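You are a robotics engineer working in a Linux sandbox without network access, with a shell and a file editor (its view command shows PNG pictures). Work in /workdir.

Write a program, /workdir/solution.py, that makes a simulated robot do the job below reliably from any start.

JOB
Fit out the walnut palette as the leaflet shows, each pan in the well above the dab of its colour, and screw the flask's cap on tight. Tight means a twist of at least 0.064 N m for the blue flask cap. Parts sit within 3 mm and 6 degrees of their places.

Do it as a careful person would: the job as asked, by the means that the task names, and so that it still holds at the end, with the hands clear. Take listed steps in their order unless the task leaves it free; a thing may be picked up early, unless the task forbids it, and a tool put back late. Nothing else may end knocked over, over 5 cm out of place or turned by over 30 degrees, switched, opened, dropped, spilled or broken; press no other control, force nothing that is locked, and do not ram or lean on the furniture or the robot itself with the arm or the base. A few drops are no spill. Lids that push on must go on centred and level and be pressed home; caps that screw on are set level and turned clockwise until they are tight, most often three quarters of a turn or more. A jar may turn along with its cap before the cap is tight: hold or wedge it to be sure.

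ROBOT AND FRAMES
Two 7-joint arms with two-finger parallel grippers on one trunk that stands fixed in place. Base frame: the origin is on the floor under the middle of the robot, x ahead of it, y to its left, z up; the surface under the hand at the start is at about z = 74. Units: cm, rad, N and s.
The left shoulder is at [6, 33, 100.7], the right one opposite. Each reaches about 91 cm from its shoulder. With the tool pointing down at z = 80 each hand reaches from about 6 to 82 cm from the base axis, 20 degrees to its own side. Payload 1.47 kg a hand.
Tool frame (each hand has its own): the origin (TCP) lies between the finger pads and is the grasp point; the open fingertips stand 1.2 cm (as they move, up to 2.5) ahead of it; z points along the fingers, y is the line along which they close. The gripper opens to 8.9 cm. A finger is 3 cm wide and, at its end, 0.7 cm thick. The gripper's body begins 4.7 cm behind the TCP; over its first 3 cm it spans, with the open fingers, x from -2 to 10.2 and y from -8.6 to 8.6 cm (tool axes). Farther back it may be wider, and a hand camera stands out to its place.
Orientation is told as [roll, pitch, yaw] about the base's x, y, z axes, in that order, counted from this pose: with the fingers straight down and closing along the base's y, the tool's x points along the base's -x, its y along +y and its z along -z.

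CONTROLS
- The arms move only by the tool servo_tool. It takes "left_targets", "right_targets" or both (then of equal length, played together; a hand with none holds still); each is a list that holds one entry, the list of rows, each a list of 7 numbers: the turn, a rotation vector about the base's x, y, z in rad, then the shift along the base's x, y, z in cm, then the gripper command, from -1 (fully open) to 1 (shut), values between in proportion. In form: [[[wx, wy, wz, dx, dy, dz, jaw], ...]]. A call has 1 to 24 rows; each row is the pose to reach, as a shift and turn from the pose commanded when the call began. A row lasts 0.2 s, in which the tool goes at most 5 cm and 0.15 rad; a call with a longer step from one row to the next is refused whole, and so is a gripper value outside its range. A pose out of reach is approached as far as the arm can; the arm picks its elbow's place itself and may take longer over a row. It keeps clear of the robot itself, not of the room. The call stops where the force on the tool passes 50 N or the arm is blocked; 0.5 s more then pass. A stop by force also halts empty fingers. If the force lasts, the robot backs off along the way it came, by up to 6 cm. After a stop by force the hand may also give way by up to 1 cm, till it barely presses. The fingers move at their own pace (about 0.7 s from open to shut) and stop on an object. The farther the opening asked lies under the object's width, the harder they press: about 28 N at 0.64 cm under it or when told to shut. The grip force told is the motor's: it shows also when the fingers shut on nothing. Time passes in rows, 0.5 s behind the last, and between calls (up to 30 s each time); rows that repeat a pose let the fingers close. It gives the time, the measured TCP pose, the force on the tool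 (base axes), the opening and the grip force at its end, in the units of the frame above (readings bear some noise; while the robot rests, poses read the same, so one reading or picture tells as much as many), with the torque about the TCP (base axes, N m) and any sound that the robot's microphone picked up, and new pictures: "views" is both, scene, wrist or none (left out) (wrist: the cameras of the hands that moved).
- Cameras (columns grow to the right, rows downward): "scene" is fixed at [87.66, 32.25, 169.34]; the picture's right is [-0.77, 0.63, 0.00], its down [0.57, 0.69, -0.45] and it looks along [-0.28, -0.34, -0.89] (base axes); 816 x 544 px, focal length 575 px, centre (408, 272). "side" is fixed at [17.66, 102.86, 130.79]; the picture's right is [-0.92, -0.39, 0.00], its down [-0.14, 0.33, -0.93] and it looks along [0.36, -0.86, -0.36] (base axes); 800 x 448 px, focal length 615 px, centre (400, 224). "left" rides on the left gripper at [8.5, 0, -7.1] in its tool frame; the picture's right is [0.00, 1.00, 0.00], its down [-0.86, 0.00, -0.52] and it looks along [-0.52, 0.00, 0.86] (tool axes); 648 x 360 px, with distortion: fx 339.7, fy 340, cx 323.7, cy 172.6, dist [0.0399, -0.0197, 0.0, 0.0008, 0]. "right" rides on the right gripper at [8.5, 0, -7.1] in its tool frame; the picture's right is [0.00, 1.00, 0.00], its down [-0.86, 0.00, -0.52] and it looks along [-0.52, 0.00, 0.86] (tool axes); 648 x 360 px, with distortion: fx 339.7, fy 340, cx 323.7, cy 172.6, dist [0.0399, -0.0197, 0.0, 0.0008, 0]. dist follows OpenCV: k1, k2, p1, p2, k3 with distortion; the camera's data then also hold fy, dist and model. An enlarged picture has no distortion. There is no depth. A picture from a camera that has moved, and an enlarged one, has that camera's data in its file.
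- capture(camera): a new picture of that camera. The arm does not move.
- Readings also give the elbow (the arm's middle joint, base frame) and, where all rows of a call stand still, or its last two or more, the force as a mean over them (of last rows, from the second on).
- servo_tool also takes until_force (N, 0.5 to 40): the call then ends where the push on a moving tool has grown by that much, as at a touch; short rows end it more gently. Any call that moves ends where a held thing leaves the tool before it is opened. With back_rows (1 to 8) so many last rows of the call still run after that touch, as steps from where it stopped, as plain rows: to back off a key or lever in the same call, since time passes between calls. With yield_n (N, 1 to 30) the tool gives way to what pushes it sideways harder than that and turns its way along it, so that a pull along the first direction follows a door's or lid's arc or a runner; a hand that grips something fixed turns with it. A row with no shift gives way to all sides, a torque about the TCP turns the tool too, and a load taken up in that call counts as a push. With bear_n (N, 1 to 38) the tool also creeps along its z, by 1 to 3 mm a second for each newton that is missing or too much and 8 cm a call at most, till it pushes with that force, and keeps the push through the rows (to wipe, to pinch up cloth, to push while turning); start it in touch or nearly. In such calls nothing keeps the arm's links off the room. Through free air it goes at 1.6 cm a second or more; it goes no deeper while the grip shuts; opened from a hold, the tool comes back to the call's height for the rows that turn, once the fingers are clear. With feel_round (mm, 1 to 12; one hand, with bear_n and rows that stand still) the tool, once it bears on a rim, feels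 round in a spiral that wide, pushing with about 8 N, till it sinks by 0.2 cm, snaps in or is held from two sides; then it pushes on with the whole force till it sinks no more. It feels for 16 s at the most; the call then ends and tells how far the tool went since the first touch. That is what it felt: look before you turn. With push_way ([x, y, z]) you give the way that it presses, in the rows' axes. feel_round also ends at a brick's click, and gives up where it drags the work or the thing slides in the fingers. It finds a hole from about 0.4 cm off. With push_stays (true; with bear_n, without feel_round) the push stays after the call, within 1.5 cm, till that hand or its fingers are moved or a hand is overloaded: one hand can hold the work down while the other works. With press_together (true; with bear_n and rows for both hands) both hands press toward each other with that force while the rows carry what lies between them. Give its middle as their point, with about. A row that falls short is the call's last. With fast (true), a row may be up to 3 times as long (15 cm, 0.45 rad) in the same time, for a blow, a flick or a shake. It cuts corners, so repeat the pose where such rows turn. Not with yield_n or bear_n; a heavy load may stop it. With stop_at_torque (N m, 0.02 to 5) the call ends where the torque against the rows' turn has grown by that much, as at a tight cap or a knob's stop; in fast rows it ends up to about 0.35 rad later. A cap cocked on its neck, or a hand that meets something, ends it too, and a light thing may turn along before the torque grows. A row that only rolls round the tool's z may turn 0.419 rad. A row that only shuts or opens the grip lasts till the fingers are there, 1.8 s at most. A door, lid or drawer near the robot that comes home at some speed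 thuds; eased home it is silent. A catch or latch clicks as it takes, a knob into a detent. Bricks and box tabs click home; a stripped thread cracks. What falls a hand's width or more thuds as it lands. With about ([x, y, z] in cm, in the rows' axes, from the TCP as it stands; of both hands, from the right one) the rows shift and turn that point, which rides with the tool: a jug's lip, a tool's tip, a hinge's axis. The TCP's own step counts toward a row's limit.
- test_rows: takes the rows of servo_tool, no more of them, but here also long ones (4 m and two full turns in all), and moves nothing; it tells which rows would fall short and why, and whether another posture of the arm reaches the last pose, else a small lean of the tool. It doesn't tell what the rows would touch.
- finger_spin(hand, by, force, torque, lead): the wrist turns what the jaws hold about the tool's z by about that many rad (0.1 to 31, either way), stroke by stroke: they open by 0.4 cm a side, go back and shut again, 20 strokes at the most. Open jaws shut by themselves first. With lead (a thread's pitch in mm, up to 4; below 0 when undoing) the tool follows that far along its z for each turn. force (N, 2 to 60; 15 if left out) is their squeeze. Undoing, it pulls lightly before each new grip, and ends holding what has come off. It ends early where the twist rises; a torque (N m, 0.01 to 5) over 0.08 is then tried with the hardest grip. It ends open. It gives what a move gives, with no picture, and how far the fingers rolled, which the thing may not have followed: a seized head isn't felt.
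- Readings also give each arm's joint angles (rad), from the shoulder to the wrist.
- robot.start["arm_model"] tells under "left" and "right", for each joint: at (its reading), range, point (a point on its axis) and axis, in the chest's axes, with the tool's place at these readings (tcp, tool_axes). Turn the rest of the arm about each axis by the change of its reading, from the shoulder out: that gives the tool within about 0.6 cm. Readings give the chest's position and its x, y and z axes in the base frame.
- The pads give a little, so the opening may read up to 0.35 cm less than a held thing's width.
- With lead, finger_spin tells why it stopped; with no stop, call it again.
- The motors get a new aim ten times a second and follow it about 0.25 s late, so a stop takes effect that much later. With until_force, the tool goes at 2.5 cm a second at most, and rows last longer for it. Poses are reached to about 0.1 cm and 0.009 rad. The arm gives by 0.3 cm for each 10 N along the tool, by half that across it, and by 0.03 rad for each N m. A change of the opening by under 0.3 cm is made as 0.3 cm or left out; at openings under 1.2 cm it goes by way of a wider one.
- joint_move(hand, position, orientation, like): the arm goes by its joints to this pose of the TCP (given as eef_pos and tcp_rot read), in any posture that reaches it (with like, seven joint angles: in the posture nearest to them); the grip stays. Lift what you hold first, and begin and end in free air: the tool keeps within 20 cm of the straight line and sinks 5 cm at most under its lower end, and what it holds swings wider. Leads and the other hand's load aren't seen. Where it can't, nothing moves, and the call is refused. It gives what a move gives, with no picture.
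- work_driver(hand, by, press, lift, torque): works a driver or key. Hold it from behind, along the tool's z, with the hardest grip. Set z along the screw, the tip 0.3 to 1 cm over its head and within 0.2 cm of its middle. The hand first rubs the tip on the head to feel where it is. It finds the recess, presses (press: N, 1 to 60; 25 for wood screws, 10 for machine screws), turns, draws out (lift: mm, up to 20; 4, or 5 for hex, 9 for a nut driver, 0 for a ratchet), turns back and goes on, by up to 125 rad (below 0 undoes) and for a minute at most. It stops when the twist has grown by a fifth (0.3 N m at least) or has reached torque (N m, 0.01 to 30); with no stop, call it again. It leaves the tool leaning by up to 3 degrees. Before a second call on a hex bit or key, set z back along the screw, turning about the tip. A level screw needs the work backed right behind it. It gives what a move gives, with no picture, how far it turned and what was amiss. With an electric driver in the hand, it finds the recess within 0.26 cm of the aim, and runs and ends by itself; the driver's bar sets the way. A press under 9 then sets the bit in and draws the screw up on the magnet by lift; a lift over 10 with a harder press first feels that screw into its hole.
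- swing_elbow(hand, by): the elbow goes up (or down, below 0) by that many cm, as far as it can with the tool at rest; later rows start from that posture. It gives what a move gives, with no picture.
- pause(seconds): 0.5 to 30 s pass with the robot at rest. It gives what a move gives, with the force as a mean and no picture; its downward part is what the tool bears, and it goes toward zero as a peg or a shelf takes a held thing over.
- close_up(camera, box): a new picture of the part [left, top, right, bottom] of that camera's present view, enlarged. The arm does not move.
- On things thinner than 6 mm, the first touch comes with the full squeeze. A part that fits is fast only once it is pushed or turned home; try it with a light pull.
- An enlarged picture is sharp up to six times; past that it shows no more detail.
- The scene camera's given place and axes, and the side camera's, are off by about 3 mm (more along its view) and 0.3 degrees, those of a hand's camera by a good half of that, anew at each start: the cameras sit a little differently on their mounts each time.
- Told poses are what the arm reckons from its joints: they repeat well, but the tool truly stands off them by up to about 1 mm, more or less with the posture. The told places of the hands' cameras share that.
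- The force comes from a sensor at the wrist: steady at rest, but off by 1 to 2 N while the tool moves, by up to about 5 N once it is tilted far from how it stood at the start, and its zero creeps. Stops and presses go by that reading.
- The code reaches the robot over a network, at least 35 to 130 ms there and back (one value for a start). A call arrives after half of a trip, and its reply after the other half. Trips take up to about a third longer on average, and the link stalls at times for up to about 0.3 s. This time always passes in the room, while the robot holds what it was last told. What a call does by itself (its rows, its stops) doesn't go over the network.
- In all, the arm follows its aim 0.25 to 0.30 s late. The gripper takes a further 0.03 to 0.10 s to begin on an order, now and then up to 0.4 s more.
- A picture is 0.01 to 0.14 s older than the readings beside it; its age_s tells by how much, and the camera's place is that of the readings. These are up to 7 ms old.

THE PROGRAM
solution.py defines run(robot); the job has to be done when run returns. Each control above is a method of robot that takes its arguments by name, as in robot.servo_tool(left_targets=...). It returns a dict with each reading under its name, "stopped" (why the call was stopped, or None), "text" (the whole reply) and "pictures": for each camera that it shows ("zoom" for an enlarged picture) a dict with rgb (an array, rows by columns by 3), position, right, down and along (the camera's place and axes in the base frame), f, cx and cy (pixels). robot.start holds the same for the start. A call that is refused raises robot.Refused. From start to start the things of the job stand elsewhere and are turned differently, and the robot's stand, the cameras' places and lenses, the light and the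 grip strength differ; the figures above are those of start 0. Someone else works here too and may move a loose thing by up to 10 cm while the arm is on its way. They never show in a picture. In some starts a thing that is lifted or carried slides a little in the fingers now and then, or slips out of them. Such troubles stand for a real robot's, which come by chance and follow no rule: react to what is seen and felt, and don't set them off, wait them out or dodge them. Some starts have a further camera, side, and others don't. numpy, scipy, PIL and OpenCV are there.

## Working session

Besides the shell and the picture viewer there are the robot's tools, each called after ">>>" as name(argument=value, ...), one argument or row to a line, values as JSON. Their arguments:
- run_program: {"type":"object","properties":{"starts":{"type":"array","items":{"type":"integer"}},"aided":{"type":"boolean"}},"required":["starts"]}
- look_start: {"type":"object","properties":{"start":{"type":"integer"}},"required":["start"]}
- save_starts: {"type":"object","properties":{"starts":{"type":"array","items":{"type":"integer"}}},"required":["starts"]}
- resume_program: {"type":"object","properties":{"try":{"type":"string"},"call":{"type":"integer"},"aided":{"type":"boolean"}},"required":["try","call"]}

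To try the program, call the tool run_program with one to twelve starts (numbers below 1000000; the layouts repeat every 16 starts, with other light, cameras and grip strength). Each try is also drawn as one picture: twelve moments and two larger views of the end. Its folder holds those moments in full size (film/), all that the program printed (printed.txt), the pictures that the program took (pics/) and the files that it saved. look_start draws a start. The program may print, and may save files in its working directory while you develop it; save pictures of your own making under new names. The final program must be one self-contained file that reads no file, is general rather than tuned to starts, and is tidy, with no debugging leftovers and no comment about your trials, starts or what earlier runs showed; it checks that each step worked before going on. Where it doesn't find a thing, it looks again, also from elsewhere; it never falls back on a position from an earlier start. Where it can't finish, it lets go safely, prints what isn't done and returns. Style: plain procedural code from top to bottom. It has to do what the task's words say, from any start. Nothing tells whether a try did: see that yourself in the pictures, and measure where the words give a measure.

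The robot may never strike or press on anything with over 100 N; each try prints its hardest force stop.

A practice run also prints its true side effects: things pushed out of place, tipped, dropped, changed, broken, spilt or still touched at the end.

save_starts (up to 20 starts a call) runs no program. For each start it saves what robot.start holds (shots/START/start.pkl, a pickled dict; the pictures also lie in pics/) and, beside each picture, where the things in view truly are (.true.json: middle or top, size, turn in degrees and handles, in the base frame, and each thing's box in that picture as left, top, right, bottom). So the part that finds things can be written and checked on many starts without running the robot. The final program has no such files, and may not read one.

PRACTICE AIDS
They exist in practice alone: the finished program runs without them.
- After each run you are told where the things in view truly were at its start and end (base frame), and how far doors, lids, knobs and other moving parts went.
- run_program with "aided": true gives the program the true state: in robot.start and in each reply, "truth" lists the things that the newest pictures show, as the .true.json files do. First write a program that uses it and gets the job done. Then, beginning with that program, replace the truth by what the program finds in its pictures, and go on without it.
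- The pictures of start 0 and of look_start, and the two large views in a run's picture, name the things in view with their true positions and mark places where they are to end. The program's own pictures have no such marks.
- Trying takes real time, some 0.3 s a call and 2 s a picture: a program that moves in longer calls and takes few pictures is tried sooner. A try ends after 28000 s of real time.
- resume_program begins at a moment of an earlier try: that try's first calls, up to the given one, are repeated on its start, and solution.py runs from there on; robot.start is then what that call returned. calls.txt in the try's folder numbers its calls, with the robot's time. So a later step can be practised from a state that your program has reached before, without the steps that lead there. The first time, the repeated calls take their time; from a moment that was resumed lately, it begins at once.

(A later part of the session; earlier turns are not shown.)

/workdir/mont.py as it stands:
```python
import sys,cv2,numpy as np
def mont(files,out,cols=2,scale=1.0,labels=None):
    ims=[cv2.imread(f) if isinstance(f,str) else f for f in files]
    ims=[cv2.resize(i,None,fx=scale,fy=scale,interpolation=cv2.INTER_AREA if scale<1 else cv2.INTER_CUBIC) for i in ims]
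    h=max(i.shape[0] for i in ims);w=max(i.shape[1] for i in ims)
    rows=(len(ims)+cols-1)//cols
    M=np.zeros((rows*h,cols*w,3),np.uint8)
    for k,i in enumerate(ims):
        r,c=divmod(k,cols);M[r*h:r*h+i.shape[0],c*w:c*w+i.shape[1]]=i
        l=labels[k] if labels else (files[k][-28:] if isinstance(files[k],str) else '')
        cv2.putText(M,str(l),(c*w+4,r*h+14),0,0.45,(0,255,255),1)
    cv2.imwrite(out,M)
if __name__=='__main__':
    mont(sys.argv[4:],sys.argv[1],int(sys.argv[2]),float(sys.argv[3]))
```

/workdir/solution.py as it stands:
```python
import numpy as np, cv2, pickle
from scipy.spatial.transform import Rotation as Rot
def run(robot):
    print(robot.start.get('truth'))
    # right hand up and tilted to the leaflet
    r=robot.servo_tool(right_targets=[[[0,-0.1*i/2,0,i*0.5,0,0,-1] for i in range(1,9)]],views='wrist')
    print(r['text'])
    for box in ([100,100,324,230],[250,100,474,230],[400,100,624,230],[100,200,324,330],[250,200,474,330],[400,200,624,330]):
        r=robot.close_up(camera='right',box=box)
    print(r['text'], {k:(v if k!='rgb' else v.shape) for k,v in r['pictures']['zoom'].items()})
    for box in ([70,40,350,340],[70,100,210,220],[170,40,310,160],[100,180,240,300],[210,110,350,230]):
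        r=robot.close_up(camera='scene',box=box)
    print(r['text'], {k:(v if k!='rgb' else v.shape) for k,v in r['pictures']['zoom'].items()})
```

View /workdir/tmp/a.png

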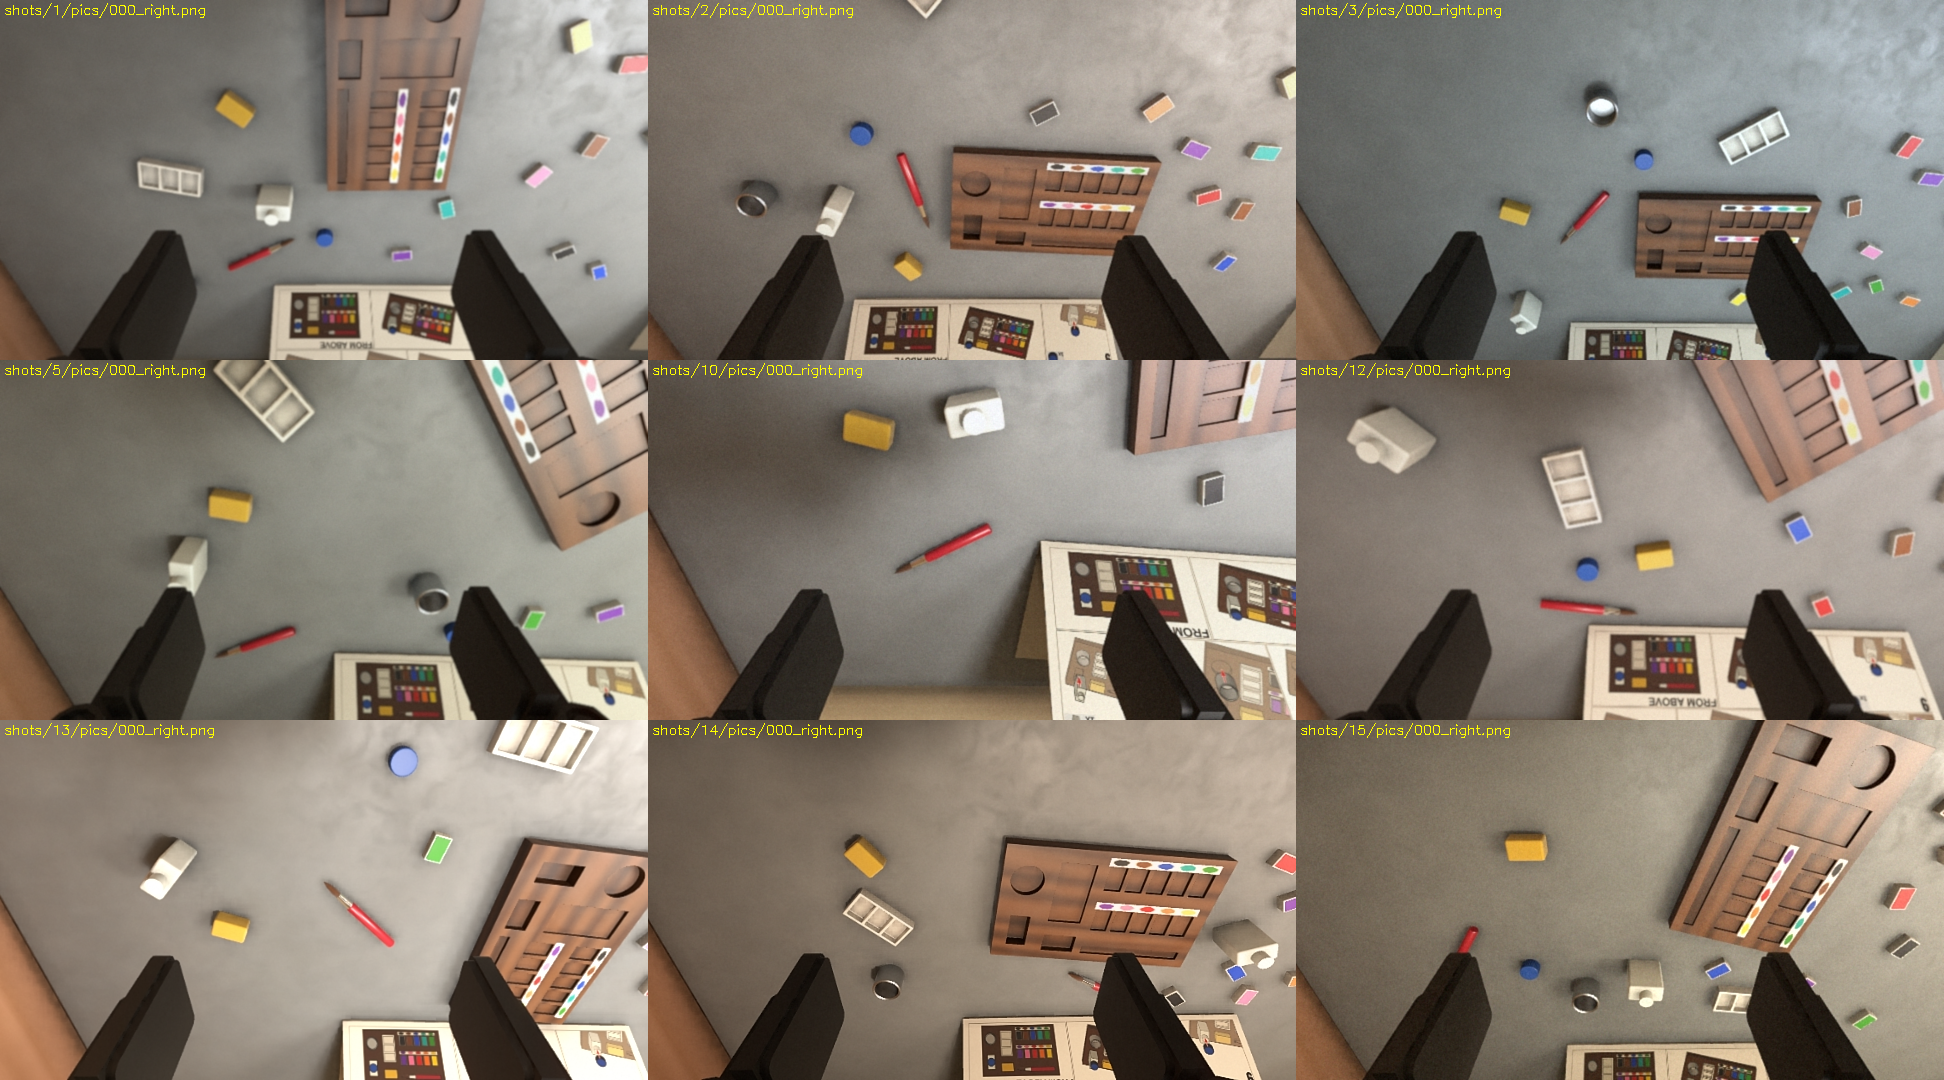

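```bash
cd /workdir; mkdir -p dev; cat > dev/base.py <<'E'
import numpy as np, cv2, pickle, time
from scipy.spatial.transform import Rotation as Rot
np.set_printoptions(precision=3,suppress=True,linewidth=200)
DOWN=np.diag([-1.,1,-1])
class Log:
    def __init__(s,robot):
        s.r=robot; s.start=robot.start; s.Refused=robot.Refused; s.log=[('start',{},s.strip(robot.start))]; s.last=dict(robot.start)
    def strip(s,r):
        o={k:v for k,v in r.items() if k!='pictures'}
        o['pictures']={c:{a:b for a,b in p.items() if a!='rgb'} for c,p in (r.get('pictures') or {}).items()}
        return o
    def __getattr__(s,n):
        f=getattr(s.r,n)
        def g(**k):
            r=f(**k); s.log.append((n,k,s.strip(r))); s.last.update(r); return r
        return g
    def save(s): pickle.dump(s.log,open('log.pkl','wb'))
def Rz(a): return Rot.from_rotvec([0,0,a]).as_matrix()
def Ry(a): return Rot.from_rotvec([0,a,0]).as_matrix()
CMD={}
def meas(rb,h): return np.array(rb.last[h+'_eef_pos']),Rot.from_euler('xyz',rb.last[h+'_tcp_rot']).as_matrix()@DOWN
def move(rb,h,p,R,jaw=-1,step=4.,turn=0.14,hold=0,rv=None,**k):
    if h not in CMD: CMD[h]=meas(rb,h)
    p0,R0=CMD[h]; p=np.array(p,float)
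    if rv is None: rv=Rot.from_matrix(R@R0.T).as_rotvec()
    n=max(1,int(np.ceil(max(np.linalg.norm(p-p0)/step,np.linalg.norm(rv)/turn))))
    i=0
    while i<n:
        m=min(24-hold,n-i)
        rows=[list(rv*j/n)+list((p-p0)*j/n)+[jaw] for j in range(1,m+1)]
        i+=m
        if i==n: rows+=[rows[-1]]*hold
        r=getattr(rb,'servo_tool')(**{h+'_targets':[[[float(x) for x in w] for w in rows]]},**(k if i==n else {}))
    CMD[h]=(p,R)
    pm,Rm=meas(rb,h)
    print('mv',h[0],'t',r['t'],p,'err',pm-p,Rot.from_matrix(Rm@R.T).as_rotvec(),r['stopped'],'w',r[h+'_width'],'F',r[h+'_contact_force'],'q',r[h+'_joint angles'])
    return r
def proj(c,P):
    d=np.atleast_2d(P)-c['position']; x=d@c['right']/(d@c['along']); y=d@c['down']/(d@c['along'])
    if 'dist' in c:
        k1,k2,p1,p2,k3=c['dist']; r2=x*x+y*y; g=1+k1*r2+k2*r2*r2
        x,y=x*g+2*p1*x*y+p2*(r2+2*x*x),y*g+p1*(r2+2*y*y)+2*p2*x*y
    return np.c_[c['cx']+c['f']*x,c['cy']+c.get('fy',c['f'])*y]
def zoom(rb,h,c,P,w):
    u,v=proj(c,P)[0]; hh=w*360/648
    u=np.clip(u,w/2,648-w/2); v=np.clip(v,hh/2,360-hh/2)
    return rb.close_up(camera=h,box=[int(u-w/2),int(v-hh/2),int(u+w/2),int(v+hh/2)])
def truth(rb): return {t['name'].split()[0] if 'pan' in t['name'] else t['name'].split()[-1]:t for t in rb.start['truth']}
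E
cat > dev/t1.py <<'E'
def run(robot):
    rb=Log(robot); T=truth(rb)
    try:
        pal=np.array(T['palette']['centre']); pal[2]=76
        move(rb,'left',[40,35,103],DOWN)
        h='right'
        # same point, different wrist rolls
        for yaw in (0,-np.pi/2,-np.pi,-1.5*np.pi):
            move(rb,h,[pal[0],pal[1],90],Rz(yaw)@DOWN,views='wrist')
        # camera straight down
        R=Rz(-np.pi)@Ry(0.543)@DOWN
        move(rb,h,[pal[0]-5,pal[1],95],Rz(-np.pi)@DOWN)
        R=Ry(0.543)@DOWN
        move(rb,h,[pal[0]-5,pal[1],95],Rz(-np.pi/2)@DOWN)
        move(rb,h,[pal[0]-5,pal[1],95],DOWN)
        cam=np.array([8.5,0,-7.1])
        r=move(rb,h,pal+[3,0,26]-R@cam,R,views='wrist'); c=r['pictures'][h]
        for dx in (-5.3,0,5.3):
            for dy in (-8.5,0,8.5):
                zoom(rb,h,c,pal+[dx,dy,0],150)
        for nm,P in (('dish',None),('flask',None),('sponge',None),('cup',None),('cap',[61,-50,75]),('brush',None)):
            P=np.array(T[nm]['centre'] if P is None else P,float)
            r=move(rb,h,P+[-2,0,11],DOWN,views='wrist'); c=r['pictures'][h]
            zoom(rb,h,c,P,240 if nm not in('brush',) else 320)
        move(rb,h,[45,-40,90],DOWN)
        for jaw in (-1,-0.5,0,0.3,0.6,1):
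            r=move(rb,h,[45,-40,90],DOWN,jaw=jaw,hold=3,views='wrist')
        print(r['text'])
        r=rb.test_rows(right_targets=[[[0,0,0,40,0,-10,-1]]]); print(r)
    finally: rb.save()
E
cat dev/base.py dev/t1.py > solution.py
```

```text
(no output)
```

>>> run_program(
  starts=[0],
  aided=true,
)

```text
start 0: the program ran to its end; ended at 52 s after 38 calls; force stops 0; side effects: none; picture: runs/003_start0/film.png
truly, at the start (base frame, cm): walnut palette middle [61.3, -14.7, 75.0], turned -90.0 degrees; yellow whole pan middle [56.8, 5.1, 74.6], turned -3.0 degrees; orange whole pan middle [42.4, 16.8, 74.6], turned -61.0 degrees; red whole pan middle [59.3, 19.5, 74.6], turned -145.0 degrees; pink whole pan middle [62.0, 4.8, 74.6], turned 75.0 degrees; purple whole pan middle [68.3, 7.6, 74.6], turned 143.0 degrees; green whole pan middle [51.0, 9.9, 74.6], turned 39.0 degrees; teal whole pan middle [71.2, 13.3, 74.6], turned 145.0 degrees; blue whole pan middle [40.2, 9.2, 74.6], turned 87.0 degrees; brown whole pan middle [76.1, 0.9, 74.6], turned -40.0 degrees; black whole pan middle [76.6, 27.5, 74.6], turned -137.0 degrees; china mixing dish middle [45.6, -28.6, 74.7], turned 156.0 degrees; blotting sponge middle [74.5, -19.2, 75.1], turned 107.0 degrees; steel water cup middle [60.4, -55.5, 75.6], turned 144.0 degrees; water flask middle [43.8, -7.4, 77.2], turned 46.0 degrees; travel brush middle [63.5, -39.6, 74.6], turned 43.0 degrees
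truly, at the end (base frame, cm): walnut palette middle [61.3, -14.7, 75.0], turned -90.0 degrees; yellow whole pan middle [56.8, 5.1, 74.6], turned -3.0 degrees; orange whole pan middle [42.4, 16.8, 74.6], turned -61.0 degrees; red whole pan middle [59.3, 19.5, 74.6], turned -145.0 degrees; pink whole pan middle [62.0, 4.8, 74.6], turned 75.0 degrees; purple whole pan middle [68.3, 7.6, 74.6], turned 143.0 degrees; green whole pan middle [51.0, 9.9, 74.6], turned 39.0 degrees; teal whole pan middle [71.2, 13.3, 74.6], turned 145.0 degrees; blue whole pan middle [40.2, 9.2, 74.6], turned 87.0 degrees; brown whole pan middle [76.1, 0.9, 74.6], turned -40.0 degrees; black whole pan middle [76.6, 27.5, 74.6], turned -137.0 degrees; china mixing dish middle [45.6, -28.6, 74.7], turned 156.0 degrees; blotting sponge middle [74.5, -19.2, 75.1], turned 107.0 degrees; steel water cup middle [60.4, -55.5, 75.6], turned 144.0 degrees; water flask middle [43.8, -7.4, 77.2], turned 46.0 degrees; travel brush middle [63.5, -39.6, 74.6], turned 43.0 degrees
hand would fall short: row 1 (row 1: the arm is stretched; short by 12.2 cm and 0.0 rad; no clear posture reaches the last pose from here)', 'right hand would fall short': 'row 1 (row 1: the arm is stretched; short by 12.2 cm and 0.0 rad; no clear posture reaches the last pose from here)', 'truth': [{'name': 'walnut palette', 'centre': [61.3, -14.7, 75.0], 'size': [25.6, 15.8, 2.0], 'yaw': -90.0, 'tilt': 0, 'foot_top_z': [74.0, 76.0]}, {'name': 'yellow whole pan', 'centre': [56.8, 5.1, 74.6], 'size': [1.9, 3.0, 1.2], 'yaw': -3.0, 'tilt': 0, 'foot_top_z': [74.0, 75.2]}, {'name': 'orange whole pan', 'centre': [42.4, 16.8, 74.6], 'size': [1.9, 3.0, 1.2], 'yaw': -61.0, 'tilt': 0, 'foot_top_z': [74.0, 75.2]}, {'name': 'red whole pan',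 'centre': [59.3, 19.5, 74.6], 'size': [1.9, 3.0, 1.2], 'yaw': -145.0, 'tilt': 0, 'foot_top_z': [74.0, 75.2]}, {'name': 'pink whole pan', 'centre': [62.0, 4.8, 74.6], 'size': [1.9, 3.0, 1.2], 'yaw': 75.0, 'tilt': 0, 'foot_top_z': [74.0, 75.2]}, {'name': 'purple whole pan', 'centre': [68.3, 7.6, 74.6], 'size': [1.9, 3.0, 1.2], 'yaw': 143.0, 'tilt': 0, 'foot_top_z': [74.0, 75.2]}, {'name': 'green whole pan', 'centre': [51.0, 9.9, 74.6], 'size': [1.9, 3.0, 1.2], 'yaw': 39.0, 'tilt': 0, 'foot_top_z': [74.0, 75.2]}, {'name': 'teal whole pan', 'centre': [71.2, 13.3, 74.6], 'size': [1.9, 3.0, 1.2], 'yaw': 145.0, 'tilt': 0, 'foot_top_z': [74.0, 75.2]}, {'name': 'blue whole pan', 'centre': [40.2, 9.2, 74.6], 'size': [1.9, 3.0, 1.2], 'yaw': 87.0, 'tilt': 0, 'foot_top_z': [74.0, 75.2]}, {'name': 'brown whole pan', 'centre': [76.1, 0.9, 74.6], 'size': [1.9, 3.0, 1.2], 'yaw': -40.0, 'tilt': 0, 'foot_top_z': [74.0, 75.2]}, {'name': 'black whole pan', 'centre': [76.6, 27.5, 74.6], 'size': [1.9, 3.0, 1.2], 'yaw': -137.0, 'tilt': 0, 'foot_top_z': [74.0, 75.2]}, {'name': 'china mixing dish', 'centre': [45.6, -28.6, 74.7], 'size': [4.0, 8.0, 1.4], 'yaw': 156.0, 'tilt': 0, 'foot_top_z': [74.0, 75.4]}, {'name': 'blotting sponge', 'centre': [74.5, -19.2, 75.1], 'size': [4.0, 2.4, 2.2], 'yaw': 107.0, 'tilt': 0, 'foot_top_z': [74.0, 76.2]}, {'name': 'steel water cup', 'centre': [60.4, -55.5, 75.6], 'size': [3.8, 3.8, 3.2], 'yaw': 144.0, 'tilt': 0, 'foot_top_z': [74.0, 77.2]}, {'name': 'water flask', 'centre': [43.8, -7.4, 77.2], 'size': [2.4, 4.4, 6.4], 'yaw': 46.0, 'tilt': 0, 'foot_top_z': [74.0, 80.4]}, {'name': 'travel brush', 'centre': [63.5, -39.6, 74.6], 'size': [12.5, 1.1, 1.1], 'yaw': 43.0, 'tilt': 0, 'foot_top_z': [74.0, 75.1]}], 'pictures': {}}
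```

```bash
cd /workdir; ls runs; cat runs/*start0/printed.txt; ls runs/*start0/pics/*.png | xargs -n1 basename | tr '\n' ' '
```

```text
002_start6
003_start0
mv l t 2.1 [ 40.  35. 103.] err [-0.04  0.    0.02] [-0.002 -0.002  0.002] None w 8.88 F [0.0, -0.1, 0.5] q [0.307, -0.499, -0.298, 2.307, -0.143, 1.316, -3.061]
mv r t 3.5 [ 61.3 -14.7  90. ] err [-0.05  0.04 -0.03] [-0.002  0.003  0.   ] None w 8.88 F [-0.1, -0.2, -0.1] q [-0.524, 0.777, 1.148, 1.613, -0.738, 1.251, -2.377]
mv r t 6.6 [ 61.3 -14.7  90. ] err [ 0.02 -0.02  0.03] [-0.002  0.004 -0.002] None w 8.88 F [-0.1, -0.2, 0.2] q [-0.368, 0.611, 0.874, 1.63, -0.503, 1.147, -0.935]
mv r t 9.7 [ 61.3 -14.7  90. ] err [-0.06  0.08  0.  ] [0.001 0.005 0.   ] None w 8.88 F [-0.3, -0.2, 0.0] q [-0.161, 0.506, 0.59, 1.646, -0.307, 1.087, 0.515]
mv r t 12.8 [ 61.3 -14.7  90. ] err [ 0.01 -0.01 -0.02] [ 0.002 -0.    -0.002] None w 8.88 F [-0.2, -0.4, 0.3] q [0.051, 0.456, 0.323, 1.656, -0.159, 1.058, 1.993]
mv r t 15.9 [ 56.3 -14.7  95. ] err [-0.05  0.04 -0.06] [ 0.    -0.002  0.001] None w 8.88 F [-0.2, -0.4, 0.2] q [-0.185, 0.271, 0.597, 1.803, -0.169, 1.115, 0.468]
mv r t 19.0 [ 56.3 -14.7  95. ] err [-0.03  0.01 -0.03] [-0.002 -0.002  0.003] None w 8.88 F [0.0, -0.1, -0.1] q [-0.382, 0.323, 0.829, 1.798, -0.264, 1.134, -1.04]
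mv r t 22.1 [ 56.3 -14.7  95. ] err [ 0.   -0.06 -0.01] [0.    0.    0.003] None w 8.88 F [-0.2, -0.3, 0.1] q [-0.597, 0.445, 1.11, 1.785, -0.429, 1.182, -2.501]
mv r t 23.8 [ 67.909 -14.7    91.529] err [-3.739 -0.01   1.081] [-0.002 -0.175 -0.004] None w 8.88 F [-0.2, 0.1, 0.1] q [0.098, 1.152, 0.771, 0.443, -0.538, 1.995, -2.695]
mv r t 27.7 [ 43.6 -28.6  85.7] err [-3.79  0.05  1.1 ] [ 0.002 -0.176  0.002] None w 8.88 F [-0.5, -0.2, 0.3] q [-2.075, 0.656, 2.164, 2.74, -0.829, 0.794, -2.396]
mv r t 30.6 [41.8 -7.4 88.2] err [-3.73 -0.13  1.11] [ 0.    -0.171  0.   ] None w 8.88 F [-0.1, -0.4, 0.1] q [-1.609, 0.257, 2.332, 2.487, -0.445, 0.75, -2.1]
mv r t 33.2 [ 72.5 -19.2  86.1] err [-3.75 -0.02  1.06] [ 0.    -0.173  0.002] None w 8.88 F [0.3, 0.6, 0.3] q [-2.599, -0.588, 2.751, 1.604, 0.239, 0.826, -3.061]
mv r t 35.5 [ 58.4 -55.5  86.6] err [ 6.51 26.56  0.71] [-0.011 -0.176 -0.014] None w 8.88 F [0.1, -0.2, 0.1] q [-2.99, -0.384, 3.06, 1.873, 0.009, 0.712, -3.058]
mv r t 37.5 [ 59. -50.  86.] err [ 6.46 26.43  0.73] [-0.01  -0.178 -0.014] None w 8.88 F [-0.1, 0.0, 0.0] q [-2.74, -0.442, 2.882, 1.82, 0.103, 0.723, -3.025]
mv r t 39.1 [ 61.5 -39.6  85.6] err [ 6.37 26.45  0.72] [-0.011 -0.176 -0.014] None w 8.88 F [-0.3, -0.2, -0.2] q [-2.522, -0.623, 2.777, 1.567, 0.192, 0.827, -2.913]
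mv r t 41.7 [ 45. -40.  90.] err [ 6.46 26.54  0.74] [-0.013 -0.178 -0.012] None w 8.88 F [0.2, 0.0, 0.0] q [-2.239, -0.059, 2.67, 2.206, -0.093, 0.73, -2.634]
mv r t 43.2 [ 45. -40.  90.] err [ 6.46 26.52  0.73] [-0.015 -0.178 -0.011] None w 8.88 F [-0.1, -0.3, 0.1] q [-2.239, -0.059, 2.67, 2.208, -0.093, 0.73, -2.634]
mv r t 44.9 [ 45. -40.  90.] err [ 6.46 26.52  0.73] [-0.015 -0.178 -0.011] None w 6.67 F [0.3, 0.0, 0.0] q [-2.239, -0.059, 2.67, 2.208, -0.093, 0.73, -2.634]
mv r t 46.8 [ 45. -40.  90.] err [ 6.46 26.52  0.73] [-0.015 -0.178 -0.011] None w 4.4 F [0.2, -0.1, -0.1] q [-2.239, -0.059, 2.67, 2.206, -0.093, 0.73, -2.634]
mv r t 48.5 [ 45. -40.  90.] err [ 6.46 26.52  0.73] [-0.015 -0.178 -0.011] None w 3.08 F [0.3, 0.0, -0.1] q [-2.239, -0.059, 2.67, 2.206, -0.093, 0.73, -2.634]
mv r t 50.2 [ 45. -40.  90.] err [ 6.46 26.52  0.73] [-0.015 -0.178 -0.011] None w 1.8 F [0.2, -0.1, -0.2] q [-2.239, -0.059, 2.67, 2.206, -0.093, 0.73, -2.634]
mv r t 51.9 [ 45. -40.  90.] err [ 6.46 26.52  0.73] [-0.015 -0.178 -0.011] None w 0.0 F [0.0, -0.1, 0.0] q [-2.239, -0.059, 2.67, 2.208, -0.093, 0.73, -2.634]
t: 51.9
left_eef_pos: [40.01, 34.97, 102.98]
left_tcp_rot: [0.0, 0.0, 0.0]
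left_contact_force: [0.0, -0.1, 0.1]
left_mean force: [-0.07, -0.06, 0.06]
left_moment: [0.01, -0.01, 0.0]
left_width: 8.88
left_finger_force: 0.0
left_joint angles: [0.309, -0.496, -0.297, 2.306, -0.145, 1.316, -3.058]
left_elbow: [-2.59, 37.39, 128.89]
right_eef_pos: [51.46, -13.48, 90.73]
right_tcp_rot: [-0.014, -0.178, -0.01]
right_contact_force: [0.0, -0.1, 0.0]
right_mean force: [0.18, -0.09, -0.01]
right_moment: [0.01, 0.01, 0.0]
right_width: 0.0
right_finger_force: 22.6
right_joint angles: [-2.239, -0.059, 2.67, 2.208, -0.093, 0.73, -2.634]
right_elbow: [11.8, -29.5, 129.71]
right joints allow a turn about the tool's z of: [6.283, -0.349]
chest position: [-0.01, -0.0, 100.72]
chest axes: [[1.0, 0.0, 0.0], [0.0, 1.0, 0.0], [0.0, 0.0, 1.0]]
{'stopped': None, 'text': 'right hand would fall short: row 1 (row 1: the arm is stretched; short by 12.2 cm and 0.0 rad; no clear posture reaches the last pose from here)', 'right hand would fall short': 'row 1 (row 1: the arm is stretched; short by 12.2 cm and 0.0 rad; no clear posture reaches the last pose from here)', 'truth': [{'name': 'walnut palette', 'centre': [61.3, -14.7, 75.0], 'size': [25.6, 15.8, 2.0], 'yaw': -90.0, 'tilt': 0, 'foot_top_z': [74.0, 76.0]}, {'name': 'yellow whole pan', 'centre': [56.8, 5.1, 74.6], 'size': [1.9, 3.0, 1.2], 'yaw': -3.0, 'tilt': 0, 'foot_top_z': [74.0, 75.2]}, {'name': 'orange whole pan', 'centre': [42.4, 16.8, 74.6], 'size': [1.9, 3.0, 1.2], 'yaw': -61.0, 'tilt': 0, 'foot_top_z': [74.0, 75.2]}, {'name': 'red whole pan', 'centre': [59.3, 19.5, 74.6], 'size': [1.9, 3.0, 1.2], 'yaw': -145.0, 'tilt': 0, 'foot_top_z': [74.0, 75.2]}, {'name': 'pink whole pan', 'centre': [62.0, 4.8, 74.6], 'size': [1.9, 3.0, 1.2], 'yaw': 75.0, 'tilt': 0, 'foot_top_z': [74.0, 75.2]}, {'name': 'purple whole pan',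 'centre': [68.3, 7.6, 74.6], 'size': [1.9, 3.0, 1.2], 'yaw': 143.0, 'tilt': 0, 'foot_top_z': [74.0, 75.2]}, {'name': 'green whole pan', 'centre': [51.0, 9.9, 74.6], 'size': [1.9, 3.0, 1.2], 'yaw': 39.0, 'tilt': 0, 'foot_top_z': [74.0, 75.2]}, {'name': 'teal whole pan', 'centre': [71.2, 13.3, 74.6], 'size': [1.9, 3.0, 1.2], 'yaw': 145.0, 'tilt': 0, 'foot_top_z': [74.0, 75.2]}, {'name': 'blue whole pan', 'centre': [40.2, 9.2, 74.6], 'size': [1.9, 3.0, 1.2], 'yaw': 87.0, 'tilt': 0, 'foot_top_z': [74.0, 75.2]}, {'name': 'brown whole pan', 'centre': [76.1, 0.9, 74.6], 'size': [1.9, 3.0, 1.2], 'yaw': -40.0, 'tilt': 0, 'foot_top_z': [74.0, 75.2]}, {'name': 'black whole pan', 'centre': [76.6, 27.5, 74.6], 'size': [1.9, 3.0, 1.2], 'yaw': -137.0, 'tilt': 0, 'foot_top_z': [74.0, 75.2]}, {'name': 'china mixing dish', 'centre': [45.6, -28.6, 74.7], 'size': [4.0, 8.0, 1.4], 'yaw': 156.0, 'tilt': 0, 'foot_top_z': [74.0, 75.4]}, {'name': 'blotting sponge', 'centre': [74.5, -19.2, 75.1], 'size': [4.0, 2.4, 2.2], 'yaw': 107.0, 'tilt': 0, 'foot_top_z': [74.0, 76.2]}, {'name': 'steel water cup', 'centre': [60.4, -55.5, 75.6], 'size': [3.8, 3.8, 3.2], 'yaw': 144.0, 'tilt': 0, 'foot_top_z': [74.0, 77.2]}, {'name': 'water flask', 'centre': [43.8, -7.4, 77.2], 'size': [2.4, 4.4, 6.4], 'yaw': 46.0, 'tilt': 0, 'foot_top_z': [74.0, 80.4]}, {'name': 'travel brush', 'centre': [63.5, -39.6, 74.6], 'size': [12.5, 1.1, 1.1], 'yaw': 43.0, 'tilt': 0, 'foot_top_z': [74.0, 75.1]}], 'pictures': {}}
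000_left.png 000_right.png 000_scene.png 000_side.png 002_right.png 003_right.png 005_right.png 006_right.png 012_right.png 013_zoom.png 014_zoom.png 016_zoom.png 017_zoom.png 018_zoom.png 019_zoom.png 020_zoom.png 021_zoom.png 022_zoom.png 023_right.png 024_zoom.png 025_right.png 027_zoom.png 028_right.png 029_zoom.png 030_right.png 031_zoom.png 033_right.png 034_zoom.png 035_right.png 036_zoom.png 039_right.png 040_right.png 041_right.png 043_right.png 044_right.png 045_right.png 
```

```bash
cd /workdir; ls runs/003_start0; python3 - <<'E'
import pickle,numpy as np
from scipy.spatial.transform import Rotation as Rot
np.set_printoptions(precision=4,suppress=True,linewidth=200)
D=np.diag([-1.,1,-1])
for n,k,r in pickle.load(open('runs/003_start0/log.pkl','rb')):
    if 'right' in r['pictures']:
        h='right';p=r['pictures'][h];R=Rot.from_euler('xyz',r[h+'_tcp_rot']).as_matrix()@D
        Rc=np.c_[p['right'],p['down'],p['along']]
        print(r[h+'_eef_pos'],r[h+'_tcp_rot'],R.T@(p['position']-r[h+'_eef_pos']),R.T@p['right'],R.T@p['along'],Rc.T@(p['position']-r[h+'_eef_pos']))
E
cd runs/003_start0/pics; python3 ../../../mont.py ../../../tmp/a.png 3 1 002_right.png 003_right.png 005_right.png 006_right.png 012_right.png 013_zoom.png 014_zoom.png 016_zoom.png 017_zoom.png 018_zoom.png 019_zoom.png 020_zoom.png 023_right.png 025_right.png 028_right.png 041_right.png 044_right.png 045_right.png
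```

```text
calls.txt
film
film.png
log.pkl
pics
printed.txt
solution.py
[55.25, -25.3, 99.76] [0.0, 0.0, 0.002] [ 8.54   -0.0029 -7.1   ] [ 0.0011  1.     -0.0008] [-0.5171  0.0014  0.8559] [  0.0122  -3.638  -10.493 ]
[61.25, -14.66, 89.97] [-0.002, 0.003, 0.0] [ 8.5414 -0.0242 -7.1244] [ 0.0022  1.     -0.0018] [-0.5167  0.0026  0.8562] [  0.0073  -3.6318 -10.5127]
[61.32, -14.72, 90.03] [-0.004, -0.002, -1.573] [ 8.4858 -0.0472 -7.1069] [0.002  1.     0.0002] [-0.5159  0.0009  0.8566] [ -0.0315  -3.6028 -10.4658]
[61.24, -14.62, 90.0] [-0.001, -0.005, 3.142] [ 8.4644  0.0163 -7.1324] [0.0008 1.     0.0009] [-0.5171 -0.0004  0.8559] [  0.0167  -3.5563 -10.4818]
[61.31, -14.71, 89.98] [0.0, -0.002, 1.569] [ 8.5058  0.0347 -7.137 ] [ 0.0025  1.     -0.0008] [-0.5177  0.0019  0.8555] [  0.0617  -3.5822 -10.5093]
[64.17, -14.71, 92.61] [-0.002, 0.368, -0.005] [ 8.6043  0.0084 -7.1107] [ 0.0022  1.     -0.0009] [-0.5159  0.0019  0.8566] [  0.0338  -3.7023 -10.5295]
[39.81, -28.55, 86.8] [0.002, -0.176, 0.002] [ 8.5658 -0.0064 -7.1198] [ 0.0017  1.     -0.0008] [-0.5176  0.0017  0.8556] [  0.0144  -3.6442 -10.5256]
[38.07, -7.53, 89.31] [0.0, -0.171, 0.0] [ 8.5747 -0.03   -7.1129] [ 0.002   1.     -0.0024] [-0.5176  0.003   0.8556] [  0.0043  -3.6547 -10.5234]
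[68.75, -19.22, 87.16] [0.0, -0.173, 0.002] [ 8.5309 -0.0107 -7.1249] [ 0.0014  1.     -0.0023] [-0.5178  0.0028  0.8555] [  0.0177  -3.6092 -10.5124]
[64.91, -28.94, 87.31] [-0.01, -0.176, -0.013] [ 8.5772 -0.0072 -7.1221] [ 0.0022  1.     -0.0019] [-0.5179  0.0027  0.8554] [  0.0245  -3.6493 -10.5341]
[65.46, -23.57, 86.73] [-0.009, -0.178, -0.013] [ 8.5602  0.0003 -7.0981] [ 0.002   1.     -0.0009] [-0.5165  0.0018  0.8563] [  0.0236  -3.6637 -10.4992]
[67.87, -13.15, 86.32] [-0.01, -0.176, -0.013] [ 8.5506  0.0027 -7.1581] [ 0.0024  1.     -0.0013] [-0.517   0.0023  0.856 ] [  0.0321  -3.619  -10.5473]
[51.46, -13.48, 90.73] [-0.014, -0.178, -0.01] [ 8.551  -0.0169 -7.1474] [ 0.001   0.9999 -0.0019] [-0.5167  0.0022  0.8562] [  0.0048  -3.6279 -10.5378]
[51.46, -13.48, 90.73] [-0.014, -0.178, -0.01] [ 8.551  -0.0169 -7.1474] [ 0.001   0.9999 -0.0019] [-0.5167  0.0021  0.8561] [  0.0048  -3.6279 -10.5373]
[51.46, -13.48, 90.73] [-0.014, -0.178, -0.01] [ 8.5511 -0.0069 -7.1476] [ 0.001   0.9999 -0.0019] [-0.5167  0.0022  0.8561] [  0.0148  -3.627  -10.5374]
[51.46, -13.48, 90.73] [-0.014, -0.178, -0.01] [ 8.5511 -0.0069 -7.1476] [ 0.001   0.9999 -0.0019] [-0.5167  0.0022  0.8561] [  0.0148  -3.6279 -10.5374]
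[51.46, -13.48, 90.73] [-0.014, -0.178, -0.01] [ 8.551  -0.0169 -7.1474] [ 0.001   0.9999 -0.0019] [-0.5167  0.0021  0.8561] [  0.0048  -3.627  -10.5373]
[51.46, -13.48, 90.73] [-0.014, -0.178, -0.01] [ 8.5511 -0.0069 -7.1476] [ 0.001   0.9999 -0.0019] [-0.5167  0.0021  0.8561] [  0.0148  -3.627  -10.5375]
```

View /workdir/tmp/a.png

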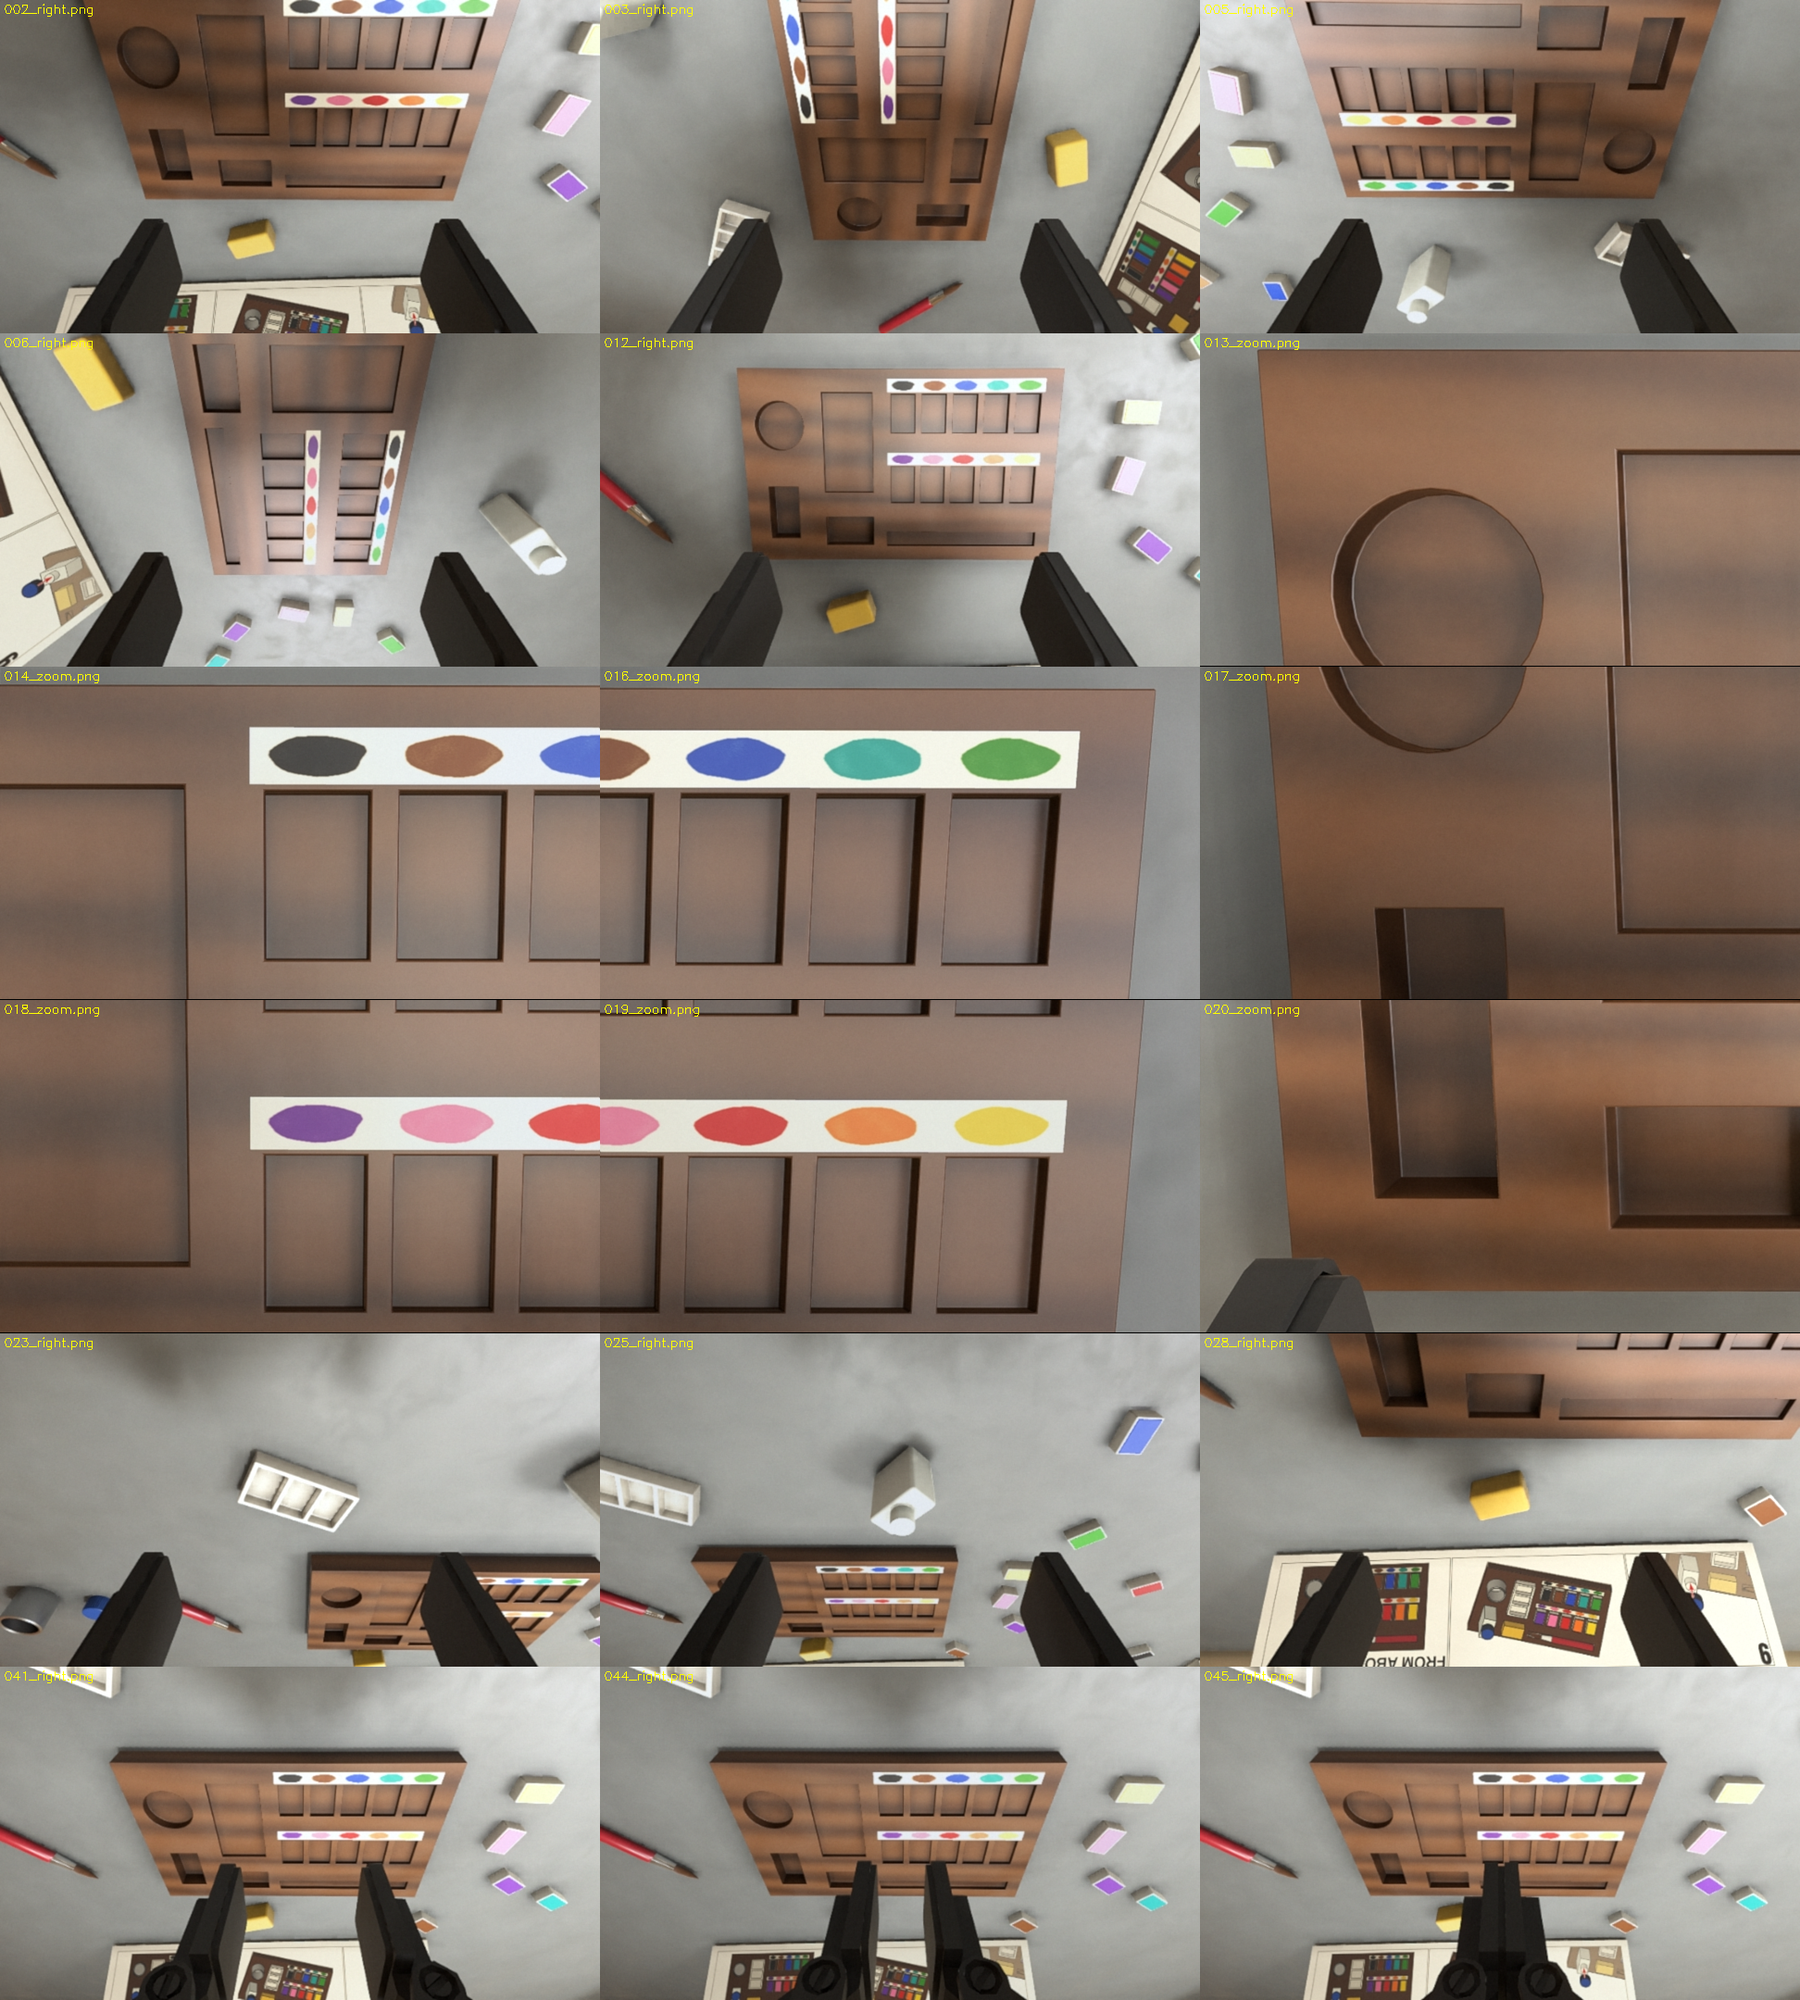

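```bash
cd /workdir; cat > dev/util.py <<'E'
import numpy as np, cv2, json, pickle, glob, sys
sys.path.insert(0,'/workdir')
from mont import mont
from scipy.spatial.transform import Rotation as Rot
np.set_printoptions(precision=3,suppress=True,linewidth=200)
def load(f):
    c=json.load(open(f.replace('.png','.json')))
    for k in ('position','right','down','along','dist'):
        if k in c: c[k]=np.array(c[k],float)
    c['rgb']=cv2.imread(f)[:,:,::-1].copy()
    return c
def proj(c,P):
    d=np.atleast_2d(P)-c['position']; x=d@c['right']/(d@c['along']); y=d@c['down']/(d@c['along'])
    if 'dist' in c:
        k1,k2,p1,p2,k3=c['dist']; r2=x*x+y*y; g=1+k1*r2+k2*r2*r2
        x,y=x*g+2*p1*x*y+p2*(r2+2*x*x),y*g+p1*(r2+2*y*y)+2*p2*x*y
    return np.c_[c['cx']+c['f']*x,c['cy']+c.get('fy',c['f'])*y]
def rect(c,centre,yaw,hx,hy,z,ppc):
    xs=(np.arange(int(2*hx*ppc))+.5)/ppc-hx; ys=hy-(np.arange(int(2*hy*ppc))+.5)/ppc
    X,Y=np.meshgrid(xs,ys); cs,sn=np.cos(yaw),np.sin(yaw)
    P=np.c_[centre[0]+cs*X.ravel()-sn*Y.ravel(),centre[1]+sn*X.ravel()+cs*Y.ravel(),np.full(X.size,z)]
    uv=(proj(c,P)-0.5).astype(np.float32).reshape(*X.shape,2)
    im=cv2.remap(c['rgb'],uv[...,0],uv[...,1],cv2.INTER_LINEAR)
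    h,w=c['rgb'].shape[:2]
    return im,(uv[...,0]>1)&(uv[...,0]<w-2)&(uv[...,1]>1)&(uv[...,1]<h-2)
E
python3 - <<'E'
import sys; sys.path.insert(0,'dev')
from util import *
M=None;ppc=70
for f in sorted(glob.glob('runs/003_start0/pics/*zoom.png'))[:9]:
    c=load(f); im,m=rect(c,[61.3,-14.7],-np.pi/2,13.5,8.5,76,ppc)
    if M is None: M=im
    M[m]=im[m]
M=M[:,:,::-1].copy()
for x in range(-13,14):
    u=int((x+13.5)*ppc); cv2.line(M,(u,0),(u,12),(0,255,255),1); cv2.putText(M,str(x),(u-8,26),0,.45,(0,255,255))
for y in range(-8,9):
    v=int((8.5-y)*ppc); cv2.line(M,(0,v),(12,v),(0,255,255),1); cv2.putText(M,str(y),(14,v+4),0,.45,(0,255,255))
cv2.imwrite('tmp/a.png',M)
print(json.load(open('runs/003_start0/pics/013_zoom.json')))
E
cd runs/003_start0/pics; python3 ../../../mont.py ../../../tmp/b.png 3 1 024_zoom.png 027_zoom.png 029_zoom.png
```

```text
{'position': [58.7, -14.67, 102.35], 'right': [0.0027, 1.0, -0.0004], 'down': [0.9849, -0.0026, 0.1733], 'along': [0.1733, -0.0008, -0.9848], 'f': 1477.8, 'cx': 818.6, 'cy': 598.5, 'age_s': 0.028}
```

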